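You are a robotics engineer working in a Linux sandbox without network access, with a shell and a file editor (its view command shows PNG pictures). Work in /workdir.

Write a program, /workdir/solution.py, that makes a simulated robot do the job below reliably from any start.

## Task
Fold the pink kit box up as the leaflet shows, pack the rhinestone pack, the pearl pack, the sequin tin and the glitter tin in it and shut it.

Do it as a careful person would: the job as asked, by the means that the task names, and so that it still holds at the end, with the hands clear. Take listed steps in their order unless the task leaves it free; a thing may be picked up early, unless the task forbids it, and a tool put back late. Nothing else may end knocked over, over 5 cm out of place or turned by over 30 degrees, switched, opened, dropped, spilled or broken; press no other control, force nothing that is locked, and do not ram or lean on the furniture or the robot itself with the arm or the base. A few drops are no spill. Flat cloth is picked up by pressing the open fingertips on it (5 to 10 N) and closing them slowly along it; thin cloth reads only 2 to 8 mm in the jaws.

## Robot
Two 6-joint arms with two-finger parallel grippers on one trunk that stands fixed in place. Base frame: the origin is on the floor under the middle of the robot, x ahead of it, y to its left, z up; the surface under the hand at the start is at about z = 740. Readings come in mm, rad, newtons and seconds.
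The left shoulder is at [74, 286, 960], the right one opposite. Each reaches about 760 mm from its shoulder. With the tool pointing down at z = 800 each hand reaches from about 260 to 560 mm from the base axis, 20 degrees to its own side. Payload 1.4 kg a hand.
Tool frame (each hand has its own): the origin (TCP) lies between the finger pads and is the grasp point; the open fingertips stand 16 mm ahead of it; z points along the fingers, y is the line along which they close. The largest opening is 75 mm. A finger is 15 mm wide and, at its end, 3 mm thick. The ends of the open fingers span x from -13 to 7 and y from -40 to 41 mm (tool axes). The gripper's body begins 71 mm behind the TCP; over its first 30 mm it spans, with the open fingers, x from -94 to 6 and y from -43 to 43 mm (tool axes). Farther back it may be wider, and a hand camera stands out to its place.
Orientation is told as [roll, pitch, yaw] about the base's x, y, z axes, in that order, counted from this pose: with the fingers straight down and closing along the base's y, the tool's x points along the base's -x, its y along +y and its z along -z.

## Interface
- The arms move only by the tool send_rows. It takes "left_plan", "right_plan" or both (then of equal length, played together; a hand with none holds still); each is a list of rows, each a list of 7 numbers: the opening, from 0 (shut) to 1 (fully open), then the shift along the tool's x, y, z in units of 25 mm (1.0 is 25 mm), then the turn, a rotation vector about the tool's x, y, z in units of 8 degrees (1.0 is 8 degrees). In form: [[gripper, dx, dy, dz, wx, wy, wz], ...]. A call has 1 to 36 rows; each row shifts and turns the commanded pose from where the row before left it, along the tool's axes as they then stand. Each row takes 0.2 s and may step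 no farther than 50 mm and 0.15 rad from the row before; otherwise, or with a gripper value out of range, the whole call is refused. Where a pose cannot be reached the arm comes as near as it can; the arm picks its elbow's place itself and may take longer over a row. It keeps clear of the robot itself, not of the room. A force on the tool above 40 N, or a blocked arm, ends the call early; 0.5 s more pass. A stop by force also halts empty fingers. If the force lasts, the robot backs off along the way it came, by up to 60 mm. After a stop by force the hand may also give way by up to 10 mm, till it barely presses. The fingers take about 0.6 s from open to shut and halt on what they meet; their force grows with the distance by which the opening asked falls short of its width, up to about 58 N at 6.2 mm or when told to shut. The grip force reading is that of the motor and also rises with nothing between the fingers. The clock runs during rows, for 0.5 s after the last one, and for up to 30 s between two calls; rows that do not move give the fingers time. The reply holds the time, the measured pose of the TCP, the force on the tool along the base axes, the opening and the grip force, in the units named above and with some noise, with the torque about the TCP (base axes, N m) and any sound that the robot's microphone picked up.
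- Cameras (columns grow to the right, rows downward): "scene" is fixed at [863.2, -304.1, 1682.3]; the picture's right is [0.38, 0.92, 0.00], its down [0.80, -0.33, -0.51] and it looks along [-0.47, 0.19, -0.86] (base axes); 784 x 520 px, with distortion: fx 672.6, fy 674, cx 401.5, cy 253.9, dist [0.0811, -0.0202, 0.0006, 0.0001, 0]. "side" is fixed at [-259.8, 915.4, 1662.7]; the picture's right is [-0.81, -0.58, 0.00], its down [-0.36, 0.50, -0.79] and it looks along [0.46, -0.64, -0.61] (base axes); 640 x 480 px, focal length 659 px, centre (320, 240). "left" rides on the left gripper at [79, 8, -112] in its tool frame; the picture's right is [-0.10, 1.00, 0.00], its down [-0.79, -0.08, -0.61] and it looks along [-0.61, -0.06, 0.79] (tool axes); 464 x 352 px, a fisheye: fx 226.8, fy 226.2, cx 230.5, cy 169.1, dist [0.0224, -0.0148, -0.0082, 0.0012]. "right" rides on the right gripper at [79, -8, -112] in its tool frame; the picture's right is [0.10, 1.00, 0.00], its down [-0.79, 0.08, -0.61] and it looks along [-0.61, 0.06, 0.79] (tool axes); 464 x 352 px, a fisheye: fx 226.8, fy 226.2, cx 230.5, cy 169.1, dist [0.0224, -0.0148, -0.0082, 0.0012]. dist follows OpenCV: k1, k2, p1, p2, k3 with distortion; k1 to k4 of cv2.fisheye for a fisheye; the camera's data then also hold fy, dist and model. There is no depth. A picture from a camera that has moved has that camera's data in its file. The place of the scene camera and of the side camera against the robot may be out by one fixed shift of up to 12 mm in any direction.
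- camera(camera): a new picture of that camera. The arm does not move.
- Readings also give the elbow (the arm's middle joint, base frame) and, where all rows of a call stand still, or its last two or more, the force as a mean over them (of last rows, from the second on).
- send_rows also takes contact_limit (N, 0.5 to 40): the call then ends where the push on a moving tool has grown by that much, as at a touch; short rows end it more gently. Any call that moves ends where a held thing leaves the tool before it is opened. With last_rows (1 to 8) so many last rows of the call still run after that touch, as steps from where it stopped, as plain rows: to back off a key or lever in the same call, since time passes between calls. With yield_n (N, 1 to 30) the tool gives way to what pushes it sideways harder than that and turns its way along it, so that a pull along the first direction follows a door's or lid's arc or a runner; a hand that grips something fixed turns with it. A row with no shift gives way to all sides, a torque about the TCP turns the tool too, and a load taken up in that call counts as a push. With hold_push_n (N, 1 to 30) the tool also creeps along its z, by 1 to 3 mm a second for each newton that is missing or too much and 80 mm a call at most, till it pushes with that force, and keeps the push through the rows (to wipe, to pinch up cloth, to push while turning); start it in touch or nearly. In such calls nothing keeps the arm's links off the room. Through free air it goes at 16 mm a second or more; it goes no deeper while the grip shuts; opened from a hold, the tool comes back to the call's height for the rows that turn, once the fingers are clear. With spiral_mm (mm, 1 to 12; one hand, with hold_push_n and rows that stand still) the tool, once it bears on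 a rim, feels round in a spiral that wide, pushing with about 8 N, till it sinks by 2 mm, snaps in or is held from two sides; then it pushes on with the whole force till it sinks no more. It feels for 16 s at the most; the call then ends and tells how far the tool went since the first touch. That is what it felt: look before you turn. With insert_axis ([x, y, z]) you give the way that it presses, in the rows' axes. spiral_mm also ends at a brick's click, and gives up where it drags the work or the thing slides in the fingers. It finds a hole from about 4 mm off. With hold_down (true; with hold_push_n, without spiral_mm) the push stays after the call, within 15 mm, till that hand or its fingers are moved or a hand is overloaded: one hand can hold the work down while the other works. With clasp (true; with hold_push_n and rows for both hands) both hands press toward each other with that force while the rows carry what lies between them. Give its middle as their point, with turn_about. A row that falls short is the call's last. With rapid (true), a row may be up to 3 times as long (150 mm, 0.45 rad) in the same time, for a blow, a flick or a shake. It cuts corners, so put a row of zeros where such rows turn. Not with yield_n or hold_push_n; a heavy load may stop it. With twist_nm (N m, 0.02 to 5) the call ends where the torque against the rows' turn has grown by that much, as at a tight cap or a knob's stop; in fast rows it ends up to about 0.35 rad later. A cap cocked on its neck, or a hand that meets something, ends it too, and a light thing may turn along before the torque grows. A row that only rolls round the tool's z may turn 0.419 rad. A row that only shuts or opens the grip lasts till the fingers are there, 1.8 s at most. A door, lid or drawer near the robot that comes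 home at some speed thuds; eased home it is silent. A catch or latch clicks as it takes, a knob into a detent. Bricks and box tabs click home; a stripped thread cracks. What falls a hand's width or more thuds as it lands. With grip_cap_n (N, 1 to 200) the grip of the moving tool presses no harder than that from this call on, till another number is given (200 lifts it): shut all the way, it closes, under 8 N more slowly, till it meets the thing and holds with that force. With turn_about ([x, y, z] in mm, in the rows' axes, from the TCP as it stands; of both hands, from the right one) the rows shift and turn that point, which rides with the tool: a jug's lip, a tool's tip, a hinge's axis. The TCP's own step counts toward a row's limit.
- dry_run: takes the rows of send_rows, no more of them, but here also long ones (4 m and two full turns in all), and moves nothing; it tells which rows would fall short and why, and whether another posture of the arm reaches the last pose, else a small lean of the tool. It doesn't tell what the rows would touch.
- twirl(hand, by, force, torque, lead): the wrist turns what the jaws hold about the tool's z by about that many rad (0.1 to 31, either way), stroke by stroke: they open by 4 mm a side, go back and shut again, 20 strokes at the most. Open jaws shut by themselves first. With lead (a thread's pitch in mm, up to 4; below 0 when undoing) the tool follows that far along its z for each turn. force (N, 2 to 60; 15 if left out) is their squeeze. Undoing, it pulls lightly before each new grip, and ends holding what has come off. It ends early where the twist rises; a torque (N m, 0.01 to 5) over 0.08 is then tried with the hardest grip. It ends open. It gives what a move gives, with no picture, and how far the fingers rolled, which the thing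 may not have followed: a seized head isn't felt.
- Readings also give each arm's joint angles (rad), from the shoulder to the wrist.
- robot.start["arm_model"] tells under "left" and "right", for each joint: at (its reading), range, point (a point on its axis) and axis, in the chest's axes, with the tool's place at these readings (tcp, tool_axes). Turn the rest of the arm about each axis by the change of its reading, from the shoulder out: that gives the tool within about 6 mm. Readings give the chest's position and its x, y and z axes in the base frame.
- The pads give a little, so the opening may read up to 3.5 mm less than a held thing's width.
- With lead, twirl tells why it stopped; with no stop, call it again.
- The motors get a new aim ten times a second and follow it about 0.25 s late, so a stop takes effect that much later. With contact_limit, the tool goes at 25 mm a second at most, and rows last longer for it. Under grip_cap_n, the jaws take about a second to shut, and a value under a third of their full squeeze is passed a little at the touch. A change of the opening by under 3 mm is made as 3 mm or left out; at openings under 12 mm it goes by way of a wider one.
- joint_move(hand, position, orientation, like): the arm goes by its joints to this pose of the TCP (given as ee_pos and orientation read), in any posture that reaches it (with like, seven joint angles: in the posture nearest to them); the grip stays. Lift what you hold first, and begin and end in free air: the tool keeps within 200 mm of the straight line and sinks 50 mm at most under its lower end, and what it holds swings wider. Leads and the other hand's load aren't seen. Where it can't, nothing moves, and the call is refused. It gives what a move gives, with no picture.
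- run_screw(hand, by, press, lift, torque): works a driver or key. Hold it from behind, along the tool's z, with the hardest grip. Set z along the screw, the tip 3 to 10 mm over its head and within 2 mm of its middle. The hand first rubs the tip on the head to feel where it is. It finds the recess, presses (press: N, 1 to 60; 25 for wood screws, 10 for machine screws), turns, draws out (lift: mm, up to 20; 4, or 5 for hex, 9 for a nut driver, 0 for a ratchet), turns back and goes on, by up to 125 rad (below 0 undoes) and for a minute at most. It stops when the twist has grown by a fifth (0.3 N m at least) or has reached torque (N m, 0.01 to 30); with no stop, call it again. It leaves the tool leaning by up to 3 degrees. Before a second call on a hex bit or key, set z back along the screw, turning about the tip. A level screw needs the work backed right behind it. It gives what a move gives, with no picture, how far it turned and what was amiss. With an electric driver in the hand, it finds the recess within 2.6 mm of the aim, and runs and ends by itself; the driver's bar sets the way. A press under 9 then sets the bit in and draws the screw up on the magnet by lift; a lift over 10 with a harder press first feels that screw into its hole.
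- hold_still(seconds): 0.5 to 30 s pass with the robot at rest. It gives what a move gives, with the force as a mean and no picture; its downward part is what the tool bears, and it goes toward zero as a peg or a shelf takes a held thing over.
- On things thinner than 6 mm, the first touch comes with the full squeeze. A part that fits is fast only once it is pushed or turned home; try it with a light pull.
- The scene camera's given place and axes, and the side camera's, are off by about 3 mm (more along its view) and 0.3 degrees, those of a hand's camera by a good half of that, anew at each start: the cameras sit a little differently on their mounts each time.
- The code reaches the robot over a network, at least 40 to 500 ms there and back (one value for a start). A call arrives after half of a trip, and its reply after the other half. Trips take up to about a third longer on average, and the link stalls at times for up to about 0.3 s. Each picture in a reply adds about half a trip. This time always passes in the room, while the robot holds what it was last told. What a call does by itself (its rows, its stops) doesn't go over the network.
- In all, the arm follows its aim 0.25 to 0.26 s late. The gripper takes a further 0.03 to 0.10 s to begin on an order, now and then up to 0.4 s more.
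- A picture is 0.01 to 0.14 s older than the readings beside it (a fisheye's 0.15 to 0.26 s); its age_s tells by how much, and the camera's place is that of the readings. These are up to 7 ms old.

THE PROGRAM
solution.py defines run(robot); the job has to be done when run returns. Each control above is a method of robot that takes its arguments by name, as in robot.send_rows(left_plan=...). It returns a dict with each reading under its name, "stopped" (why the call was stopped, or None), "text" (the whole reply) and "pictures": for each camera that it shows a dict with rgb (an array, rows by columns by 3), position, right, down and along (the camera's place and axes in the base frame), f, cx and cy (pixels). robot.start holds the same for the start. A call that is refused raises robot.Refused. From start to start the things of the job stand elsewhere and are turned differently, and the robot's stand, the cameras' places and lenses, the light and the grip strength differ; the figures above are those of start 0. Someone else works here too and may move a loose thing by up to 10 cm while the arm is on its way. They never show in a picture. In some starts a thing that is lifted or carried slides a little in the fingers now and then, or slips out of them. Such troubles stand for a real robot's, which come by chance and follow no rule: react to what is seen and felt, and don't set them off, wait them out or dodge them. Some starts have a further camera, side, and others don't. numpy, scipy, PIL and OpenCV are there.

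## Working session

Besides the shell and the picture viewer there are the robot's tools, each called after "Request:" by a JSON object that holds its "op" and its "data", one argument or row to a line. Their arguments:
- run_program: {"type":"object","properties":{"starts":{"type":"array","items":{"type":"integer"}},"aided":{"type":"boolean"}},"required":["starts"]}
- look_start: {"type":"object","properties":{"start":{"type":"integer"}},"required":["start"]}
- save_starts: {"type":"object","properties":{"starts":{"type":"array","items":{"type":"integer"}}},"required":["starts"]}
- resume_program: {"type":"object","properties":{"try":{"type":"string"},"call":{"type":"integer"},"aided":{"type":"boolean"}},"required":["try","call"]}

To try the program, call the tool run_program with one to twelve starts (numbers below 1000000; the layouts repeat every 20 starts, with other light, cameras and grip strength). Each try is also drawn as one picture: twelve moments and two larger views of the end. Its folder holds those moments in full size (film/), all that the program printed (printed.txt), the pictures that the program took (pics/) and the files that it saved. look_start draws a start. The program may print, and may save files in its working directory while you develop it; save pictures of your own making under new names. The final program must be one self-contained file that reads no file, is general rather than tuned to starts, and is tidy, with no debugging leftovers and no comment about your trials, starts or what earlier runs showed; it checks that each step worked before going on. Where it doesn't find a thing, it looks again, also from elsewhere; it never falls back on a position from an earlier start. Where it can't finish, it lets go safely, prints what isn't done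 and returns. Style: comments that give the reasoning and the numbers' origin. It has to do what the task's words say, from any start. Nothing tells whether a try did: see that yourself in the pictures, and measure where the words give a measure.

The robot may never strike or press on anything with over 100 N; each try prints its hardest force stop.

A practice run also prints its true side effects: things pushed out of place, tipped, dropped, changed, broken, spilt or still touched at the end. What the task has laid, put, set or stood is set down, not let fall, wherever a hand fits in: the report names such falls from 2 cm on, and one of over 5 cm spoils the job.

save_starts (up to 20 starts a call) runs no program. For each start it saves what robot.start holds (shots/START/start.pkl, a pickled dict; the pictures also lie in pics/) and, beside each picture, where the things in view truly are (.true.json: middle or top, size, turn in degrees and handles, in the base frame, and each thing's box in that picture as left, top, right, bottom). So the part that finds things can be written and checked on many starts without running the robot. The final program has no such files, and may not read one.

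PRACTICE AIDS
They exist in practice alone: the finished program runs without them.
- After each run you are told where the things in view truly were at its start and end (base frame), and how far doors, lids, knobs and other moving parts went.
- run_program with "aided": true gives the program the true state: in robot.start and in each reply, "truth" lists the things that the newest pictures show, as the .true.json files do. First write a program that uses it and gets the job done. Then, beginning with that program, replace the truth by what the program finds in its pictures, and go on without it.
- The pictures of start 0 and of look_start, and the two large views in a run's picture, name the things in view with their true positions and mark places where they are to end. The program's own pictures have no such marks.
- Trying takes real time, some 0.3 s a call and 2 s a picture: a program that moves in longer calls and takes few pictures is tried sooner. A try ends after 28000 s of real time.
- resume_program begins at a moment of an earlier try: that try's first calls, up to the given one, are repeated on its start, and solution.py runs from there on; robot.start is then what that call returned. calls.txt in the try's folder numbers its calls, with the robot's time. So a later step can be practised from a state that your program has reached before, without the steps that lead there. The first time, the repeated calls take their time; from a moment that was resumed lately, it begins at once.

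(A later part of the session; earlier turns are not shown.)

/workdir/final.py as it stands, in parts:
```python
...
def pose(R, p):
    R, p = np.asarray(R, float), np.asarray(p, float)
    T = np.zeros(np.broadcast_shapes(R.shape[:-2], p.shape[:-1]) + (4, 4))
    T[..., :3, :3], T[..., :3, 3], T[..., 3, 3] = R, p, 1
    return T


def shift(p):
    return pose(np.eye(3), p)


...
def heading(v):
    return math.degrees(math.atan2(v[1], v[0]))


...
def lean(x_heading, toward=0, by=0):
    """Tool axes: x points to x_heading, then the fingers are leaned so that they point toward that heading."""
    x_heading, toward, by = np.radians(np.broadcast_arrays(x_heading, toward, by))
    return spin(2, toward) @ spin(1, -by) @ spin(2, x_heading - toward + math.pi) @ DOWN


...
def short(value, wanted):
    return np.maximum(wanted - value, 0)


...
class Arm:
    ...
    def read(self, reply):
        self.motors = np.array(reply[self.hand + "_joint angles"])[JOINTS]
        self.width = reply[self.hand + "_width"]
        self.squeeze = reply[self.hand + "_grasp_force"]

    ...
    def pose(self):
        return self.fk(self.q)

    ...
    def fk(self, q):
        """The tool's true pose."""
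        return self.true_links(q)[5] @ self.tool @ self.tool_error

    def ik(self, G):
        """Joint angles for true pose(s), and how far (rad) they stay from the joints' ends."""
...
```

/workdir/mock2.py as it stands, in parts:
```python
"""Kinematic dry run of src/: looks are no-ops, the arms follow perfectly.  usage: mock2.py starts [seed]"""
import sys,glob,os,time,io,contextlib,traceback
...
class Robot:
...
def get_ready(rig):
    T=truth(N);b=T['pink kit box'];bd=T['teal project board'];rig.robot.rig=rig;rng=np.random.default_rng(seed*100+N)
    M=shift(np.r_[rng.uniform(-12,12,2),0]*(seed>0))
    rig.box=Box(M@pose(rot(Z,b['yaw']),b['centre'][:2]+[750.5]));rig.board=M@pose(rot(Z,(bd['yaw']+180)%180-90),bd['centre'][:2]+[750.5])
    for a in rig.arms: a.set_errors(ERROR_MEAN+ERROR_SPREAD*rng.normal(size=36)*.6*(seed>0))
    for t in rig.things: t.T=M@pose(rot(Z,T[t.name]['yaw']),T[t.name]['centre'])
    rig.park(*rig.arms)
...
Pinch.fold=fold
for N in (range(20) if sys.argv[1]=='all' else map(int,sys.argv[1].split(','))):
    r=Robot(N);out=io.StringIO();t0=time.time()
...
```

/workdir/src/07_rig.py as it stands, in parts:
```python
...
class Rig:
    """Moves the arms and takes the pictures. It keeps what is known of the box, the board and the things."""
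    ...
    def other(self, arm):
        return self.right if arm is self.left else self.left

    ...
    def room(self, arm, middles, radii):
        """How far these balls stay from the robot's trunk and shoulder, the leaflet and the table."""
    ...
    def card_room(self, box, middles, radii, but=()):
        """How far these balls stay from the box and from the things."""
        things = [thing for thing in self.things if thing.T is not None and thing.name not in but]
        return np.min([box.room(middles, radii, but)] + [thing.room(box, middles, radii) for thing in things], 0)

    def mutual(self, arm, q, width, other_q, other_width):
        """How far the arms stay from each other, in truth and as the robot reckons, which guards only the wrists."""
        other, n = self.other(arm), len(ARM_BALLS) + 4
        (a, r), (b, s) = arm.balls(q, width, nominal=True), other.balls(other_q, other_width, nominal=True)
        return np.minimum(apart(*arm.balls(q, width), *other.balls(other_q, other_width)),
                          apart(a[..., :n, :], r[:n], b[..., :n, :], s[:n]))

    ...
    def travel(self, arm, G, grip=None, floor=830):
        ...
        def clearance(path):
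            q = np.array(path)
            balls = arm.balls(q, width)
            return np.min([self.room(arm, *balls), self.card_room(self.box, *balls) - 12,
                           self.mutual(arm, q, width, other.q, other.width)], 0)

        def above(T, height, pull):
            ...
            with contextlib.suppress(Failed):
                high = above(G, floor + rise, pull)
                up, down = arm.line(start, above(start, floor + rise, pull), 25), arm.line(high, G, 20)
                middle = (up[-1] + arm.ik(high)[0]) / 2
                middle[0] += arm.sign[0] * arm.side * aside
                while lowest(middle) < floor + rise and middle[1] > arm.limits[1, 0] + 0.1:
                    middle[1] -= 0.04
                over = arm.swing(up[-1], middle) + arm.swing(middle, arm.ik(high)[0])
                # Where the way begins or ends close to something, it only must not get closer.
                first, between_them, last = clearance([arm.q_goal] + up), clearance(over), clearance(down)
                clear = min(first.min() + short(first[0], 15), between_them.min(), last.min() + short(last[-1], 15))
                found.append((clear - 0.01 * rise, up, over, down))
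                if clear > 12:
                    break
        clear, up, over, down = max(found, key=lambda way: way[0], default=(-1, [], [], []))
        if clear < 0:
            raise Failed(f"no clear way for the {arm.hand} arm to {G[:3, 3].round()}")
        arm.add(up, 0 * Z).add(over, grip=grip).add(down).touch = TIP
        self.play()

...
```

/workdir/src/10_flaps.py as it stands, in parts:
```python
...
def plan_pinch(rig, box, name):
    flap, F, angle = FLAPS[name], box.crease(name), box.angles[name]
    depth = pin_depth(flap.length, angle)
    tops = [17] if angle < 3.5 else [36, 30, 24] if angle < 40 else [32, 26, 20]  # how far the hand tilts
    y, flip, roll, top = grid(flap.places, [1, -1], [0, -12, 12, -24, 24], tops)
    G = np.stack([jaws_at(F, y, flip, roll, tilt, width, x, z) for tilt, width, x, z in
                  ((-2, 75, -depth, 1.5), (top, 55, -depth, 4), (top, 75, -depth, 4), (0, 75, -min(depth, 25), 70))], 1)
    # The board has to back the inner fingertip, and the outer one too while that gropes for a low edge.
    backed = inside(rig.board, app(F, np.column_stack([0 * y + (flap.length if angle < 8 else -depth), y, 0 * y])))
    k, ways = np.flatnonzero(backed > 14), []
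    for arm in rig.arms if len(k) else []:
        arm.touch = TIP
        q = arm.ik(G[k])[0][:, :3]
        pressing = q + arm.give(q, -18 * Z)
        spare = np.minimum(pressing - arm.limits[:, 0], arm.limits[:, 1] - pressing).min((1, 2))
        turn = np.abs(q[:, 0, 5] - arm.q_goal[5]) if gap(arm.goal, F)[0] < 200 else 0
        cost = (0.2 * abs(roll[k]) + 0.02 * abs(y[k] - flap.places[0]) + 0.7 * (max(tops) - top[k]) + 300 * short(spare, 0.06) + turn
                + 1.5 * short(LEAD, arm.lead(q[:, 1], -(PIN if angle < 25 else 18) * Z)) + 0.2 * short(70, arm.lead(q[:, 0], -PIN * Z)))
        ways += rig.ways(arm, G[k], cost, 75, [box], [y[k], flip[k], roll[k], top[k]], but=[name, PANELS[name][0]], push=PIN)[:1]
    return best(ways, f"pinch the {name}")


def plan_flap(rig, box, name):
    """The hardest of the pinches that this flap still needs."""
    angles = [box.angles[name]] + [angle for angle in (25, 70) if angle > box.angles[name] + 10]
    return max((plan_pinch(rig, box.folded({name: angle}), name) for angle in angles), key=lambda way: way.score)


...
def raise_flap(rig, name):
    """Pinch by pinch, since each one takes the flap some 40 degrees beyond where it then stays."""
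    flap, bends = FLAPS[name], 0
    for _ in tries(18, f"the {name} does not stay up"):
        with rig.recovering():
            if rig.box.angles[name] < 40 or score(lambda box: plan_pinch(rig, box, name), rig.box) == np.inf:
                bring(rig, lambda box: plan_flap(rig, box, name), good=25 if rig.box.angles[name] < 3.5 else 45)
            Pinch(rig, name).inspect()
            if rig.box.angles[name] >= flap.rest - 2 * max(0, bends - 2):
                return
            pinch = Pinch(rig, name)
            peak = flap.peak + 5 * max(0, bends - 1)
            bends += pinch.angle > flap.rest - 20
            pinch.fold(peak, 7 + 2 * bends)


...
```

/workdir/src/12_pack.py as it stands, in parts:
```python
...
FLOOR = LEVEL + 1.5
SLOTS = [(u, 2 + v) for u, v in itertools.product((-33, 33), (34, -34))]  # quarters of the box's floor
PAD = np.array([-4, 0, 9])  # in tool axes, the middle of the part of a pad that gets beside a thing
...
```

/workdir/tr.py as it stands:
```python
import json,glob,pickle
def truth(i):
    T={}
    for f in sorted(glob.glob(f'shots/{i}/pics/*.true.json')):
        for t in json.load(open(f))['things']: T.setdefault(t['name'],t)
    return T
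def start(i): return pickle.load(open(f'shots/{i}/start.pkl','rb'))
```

```bash
cd /workdir; python3 - <<'EOF'
def sub(f,a,b,n=1):
    s=open(f).read();assert s.count(a)>=1,(f,a);open(f,'w').write(s.replace(a,b) if n==0 else s.replace(a,b,n))
sub('src/07_rig.py','''            q = np.array(path)
            balls = arm.balls(q, width)
            return np.min([self.room(arm, *balls), self.card_room(self.box, *balls) - 12,
                           self.mutual(arm, q, width, other.q, other.width)], 0)
''','''            """Where the way begins or ends close to something, it only has to lead away from that."""
            q = np.array(path)
            balls, places = arm.balls(q, width), arm.fk(q)[:, :3, 3]
            clear = np.min([self.room(arm, *balls), self.card_room(self.box, *balls) - 12,
                            self.mutual(arm, q, width, other.q, other.width)], 0)
            excused = [short(clear[end] + 0.1 * np.linalg.norm(places - places[end], axis=1), 15) for end in (0, -1)]
            return (clear + np.maximum(*excused)).min()
''')
sub('src/07_rig.py','''                # Where the way begins or ends close to something, it only must not get closer.
                first, between_them, last = clearance([arm.q_goal] + up), clearance(over), clearance(down)
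                clear = min(first.min() + short(first[0], 15), between_them.min(), last.min() + short(last[-1], 15))
''','''                clear = clearance([arm.q_goal] + up + over + down)
''')
sub('src/10_flaps.py','for angle in (25, 70) if angle > box.angles[name] + 10]','for angle in (10, 30, 70) if angle > box.angles[name] + 5]')
sub('src/10_flaps.py','good=25 if rig.box.angles[name] < 3.5 else 45','good=16 if rig.box.angles[name] < 3.5 else 30')
sub('src/10_flaps.py','(0, 75, -min(depth, 25), 70))','(0, 75, -min(depth, 25), 80))')
sub('src/12_pack.py','product((-33, 33), (34, -34))','product((-31, 31), (34, -34))')
EOF
cat > t4.py <<'EOF'
import sys;sys.argv=['','']
src=open('mock2.py').read();exec(src[:src.index('for N in (range(20)')])
for N,name in((2,1),(4,1),(13,1),(18,1),(8,1),(3,1),(14,3)):
    r=Robot(N);rig=Rig(r);get_ready(rig);t=rig.things[name];a=rig.right;print(N,t.name,t.T[:3,3].round(),round(heading(t.T[:3,1])),'az',round(heading(t.T[:3,3]-a.foot)))
    for turn in(0,90,180,270):
        o=[]
        for by in(-30,-20,-10,0,10,20,30):
            h=heading(t.T[:3,1])+turn;R=lean(h,h,by);G=pose(R,t.T[:3,3]+10*Z);G=np.stack([G,shift(65*Z)@G]);q,sp=a.ik(G);o.append('%.2f/%.2f/%d'%(*sp,rig.room(a,*a.balls(q,60)).min()) if sp[0]>0 else '-')
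        print('  ',turn,*o)
print(a.limits, q)
EOF
python3 t4.py
```

```text
2 pearl pack [ 596. -248.  758.] 96 az 6
   0 0.14/-0.10/4 0.23/-0.03/4 0.25/-0.00/5 0.21/-0.03/4 0.11/-0.09/-1 - -
   90 1.20/1.13/25 0.97/0.78/9 0.21/-0.04/-8 - - - -
   180 0.12/-0.11/4 0.22/-0.03/4 0.25/-0.00/4 0.22/-0.02/4 0.13/-0.08/4 - -
   270 - - - - - - -
4 pearl pack [670.  80. 758.] -72 az 32
   0 - - - - - - -
   90 - - - - - - -
   180 - - - - - - -
   270 - - - - - - -
13 pearl pack [ 601. -332.  758.] 16 az -3
   0 - - - - - - -
   90 0.68/0.48/32 0.47/0.22/31 0.16/-0.09/30 - - - -
   180 1.17/1.07/37 0.92/0.73/29 0.14/-0.11/12 - - - -
   270 - - 0.17/-0.07/31 0.23/0.23/31 0.28/0.28/31 0.32/0.32/28 0.36/0.36/16
18 pearl pack [ 508. -223.  758.] 38 az 10
   0 - - - - - - -
   90 0.93/0.89/37 0.97/0.77/35 0.85/0.65/23 0.70/0.51/11 0.54/0.35/-5 0.34/0.16/-27 0.07/-0.12/-48
   180 1.15/1.22/37 1.18/0.98/32 0.91/0.72/17 0.64/0.45/3 0.32/0.12/-17 - -
   270 - - 0.03/0.03/40 0.10/0.10/38 0.16/0.16/33 0.21/0.21/28 0.25/0.25/16
8 pearl pack [ 541. -336.  758.] -9 az -4
   0 - - - - - - -
   90 0.29/0.29/0 0.37/0.37/5 0.44/0.44/5 0.50/0.50/6 0.57/0.51/6 0.63/0.50/6 0.63/0.47/5
   180 1.24/1.27/23 1.16/0.96/7 0.84/0.65/-9 0.48/0.28/-28 - - -
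   270 0.47/0.47/6 0.54/0.50/6 0.60/0.49/5 0.66/0.47/3 0.61/0.43/-6 0.54/0.36/-17 0.44/0.27/-30
3 pearl pack [ 479. -104.  758.] -88 az 25
   0 0.86/0.82/14 0.90/0.72/14 0.81/0.61/14 0.67/0.48/14 0.52/0.34/13 0.33/0.16/13 0.04/-0.14/8
   90 - - - - - - -
   180 - 0.01/0.01/14 0.09/0.09/14 0.16/0.16/14 0.22/0.22/13 0.27/0.27/10 0.32/0.32/1
   270 1.18/1.24/36 1.17/0.97/20 0.89/0.69/3 0.59/0.40/-15 0.17/-0.03/-49 - -
14 glitter tin [ 480. -151.  758.] -68 az 20
   0 0.34/0.34/-8 0.42/0.42/3 0.50/0.50/3 0.56/0.56/3 0.63/0.59/4 0.70/0.57/4 0.69/0.52/4
   90 - - - - - - -
   180 0.40/0.40/3 0.48/0.48/2 0.55/0.55/0 0.62/0.59/-9 0.69/0.57/-21 0.71/0.53/-38 0.64/0.47/-55
   270 1.05/1.12/14 1.26/1.05/0 0.96/0.76/-16 0.65/0.46/-32 0.30/0.10/-57 - -
[[-2.58309  3.01942]
 [-1.53589  2.05949]
 [ 0.03491  3.05433]
 [-1.53589  1.53589]
 [ 0.03491  3.10669]
 [-2.05949  2.05949]] [[ 0.36266067  1.57091739  0.23025741  1.80368682  1.58149395 -0.01856378]
 [ 0.36266067  1.45626729  0.23025741  1.91833693  1.58149395 -0.01856378]]
```

```bash
cd /workdir && ls && wc -l src/*.py
```

```text
__pycache__
a1.py
a10.py
a11.py
a2.py
a3.py
a4.py
a5.py
a6.py
a7.py
a8.py
a9.py
arm.py
arm_old.py
b1.py
b2.py
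b3.py
b4.py
b5.py
box.py
cal19.pkl
caldata.pkl
cam.py
camc.py
dev.py
dev0.py
dev2.py
dev3.py
dev4.py
e1.py
e10.py
e11.py
e12.py
e13.py
e14.py
e15.py
e16.py
e17.py
e18.py
e19.py
e2.py
e20.py
e21.py
e3.py
e4.py
e5.py
e6.py
e7.py
e8.py
e9.py
final.py
flat.py
geo.py
head.py
jl.py
kin.py
lib.py
lib0.py
lv.py
mk.sh
mock.py
mock2.py
pics
runs
see.py
sh.py
shots
solution.py
src
start0
t1.py
t2.py
t3.py
t4.py
tr.py
v
vt.py
   18 src/00_head.py
  137 src/01_geo.py
  246 src/02_arm.py
   47 src/03_cam.py
   73 src/04_box.py
  181 src/05_see.py
  144 src/06_find.py
  256 src/07_rig.py
   79 src/08_start.py
  102 src/09_drag.py
  186 src/10_flaps.py
  241 src/11_front.py
   97 src/12_pack.py
  164 src/13_shut.py
 1971 total
```

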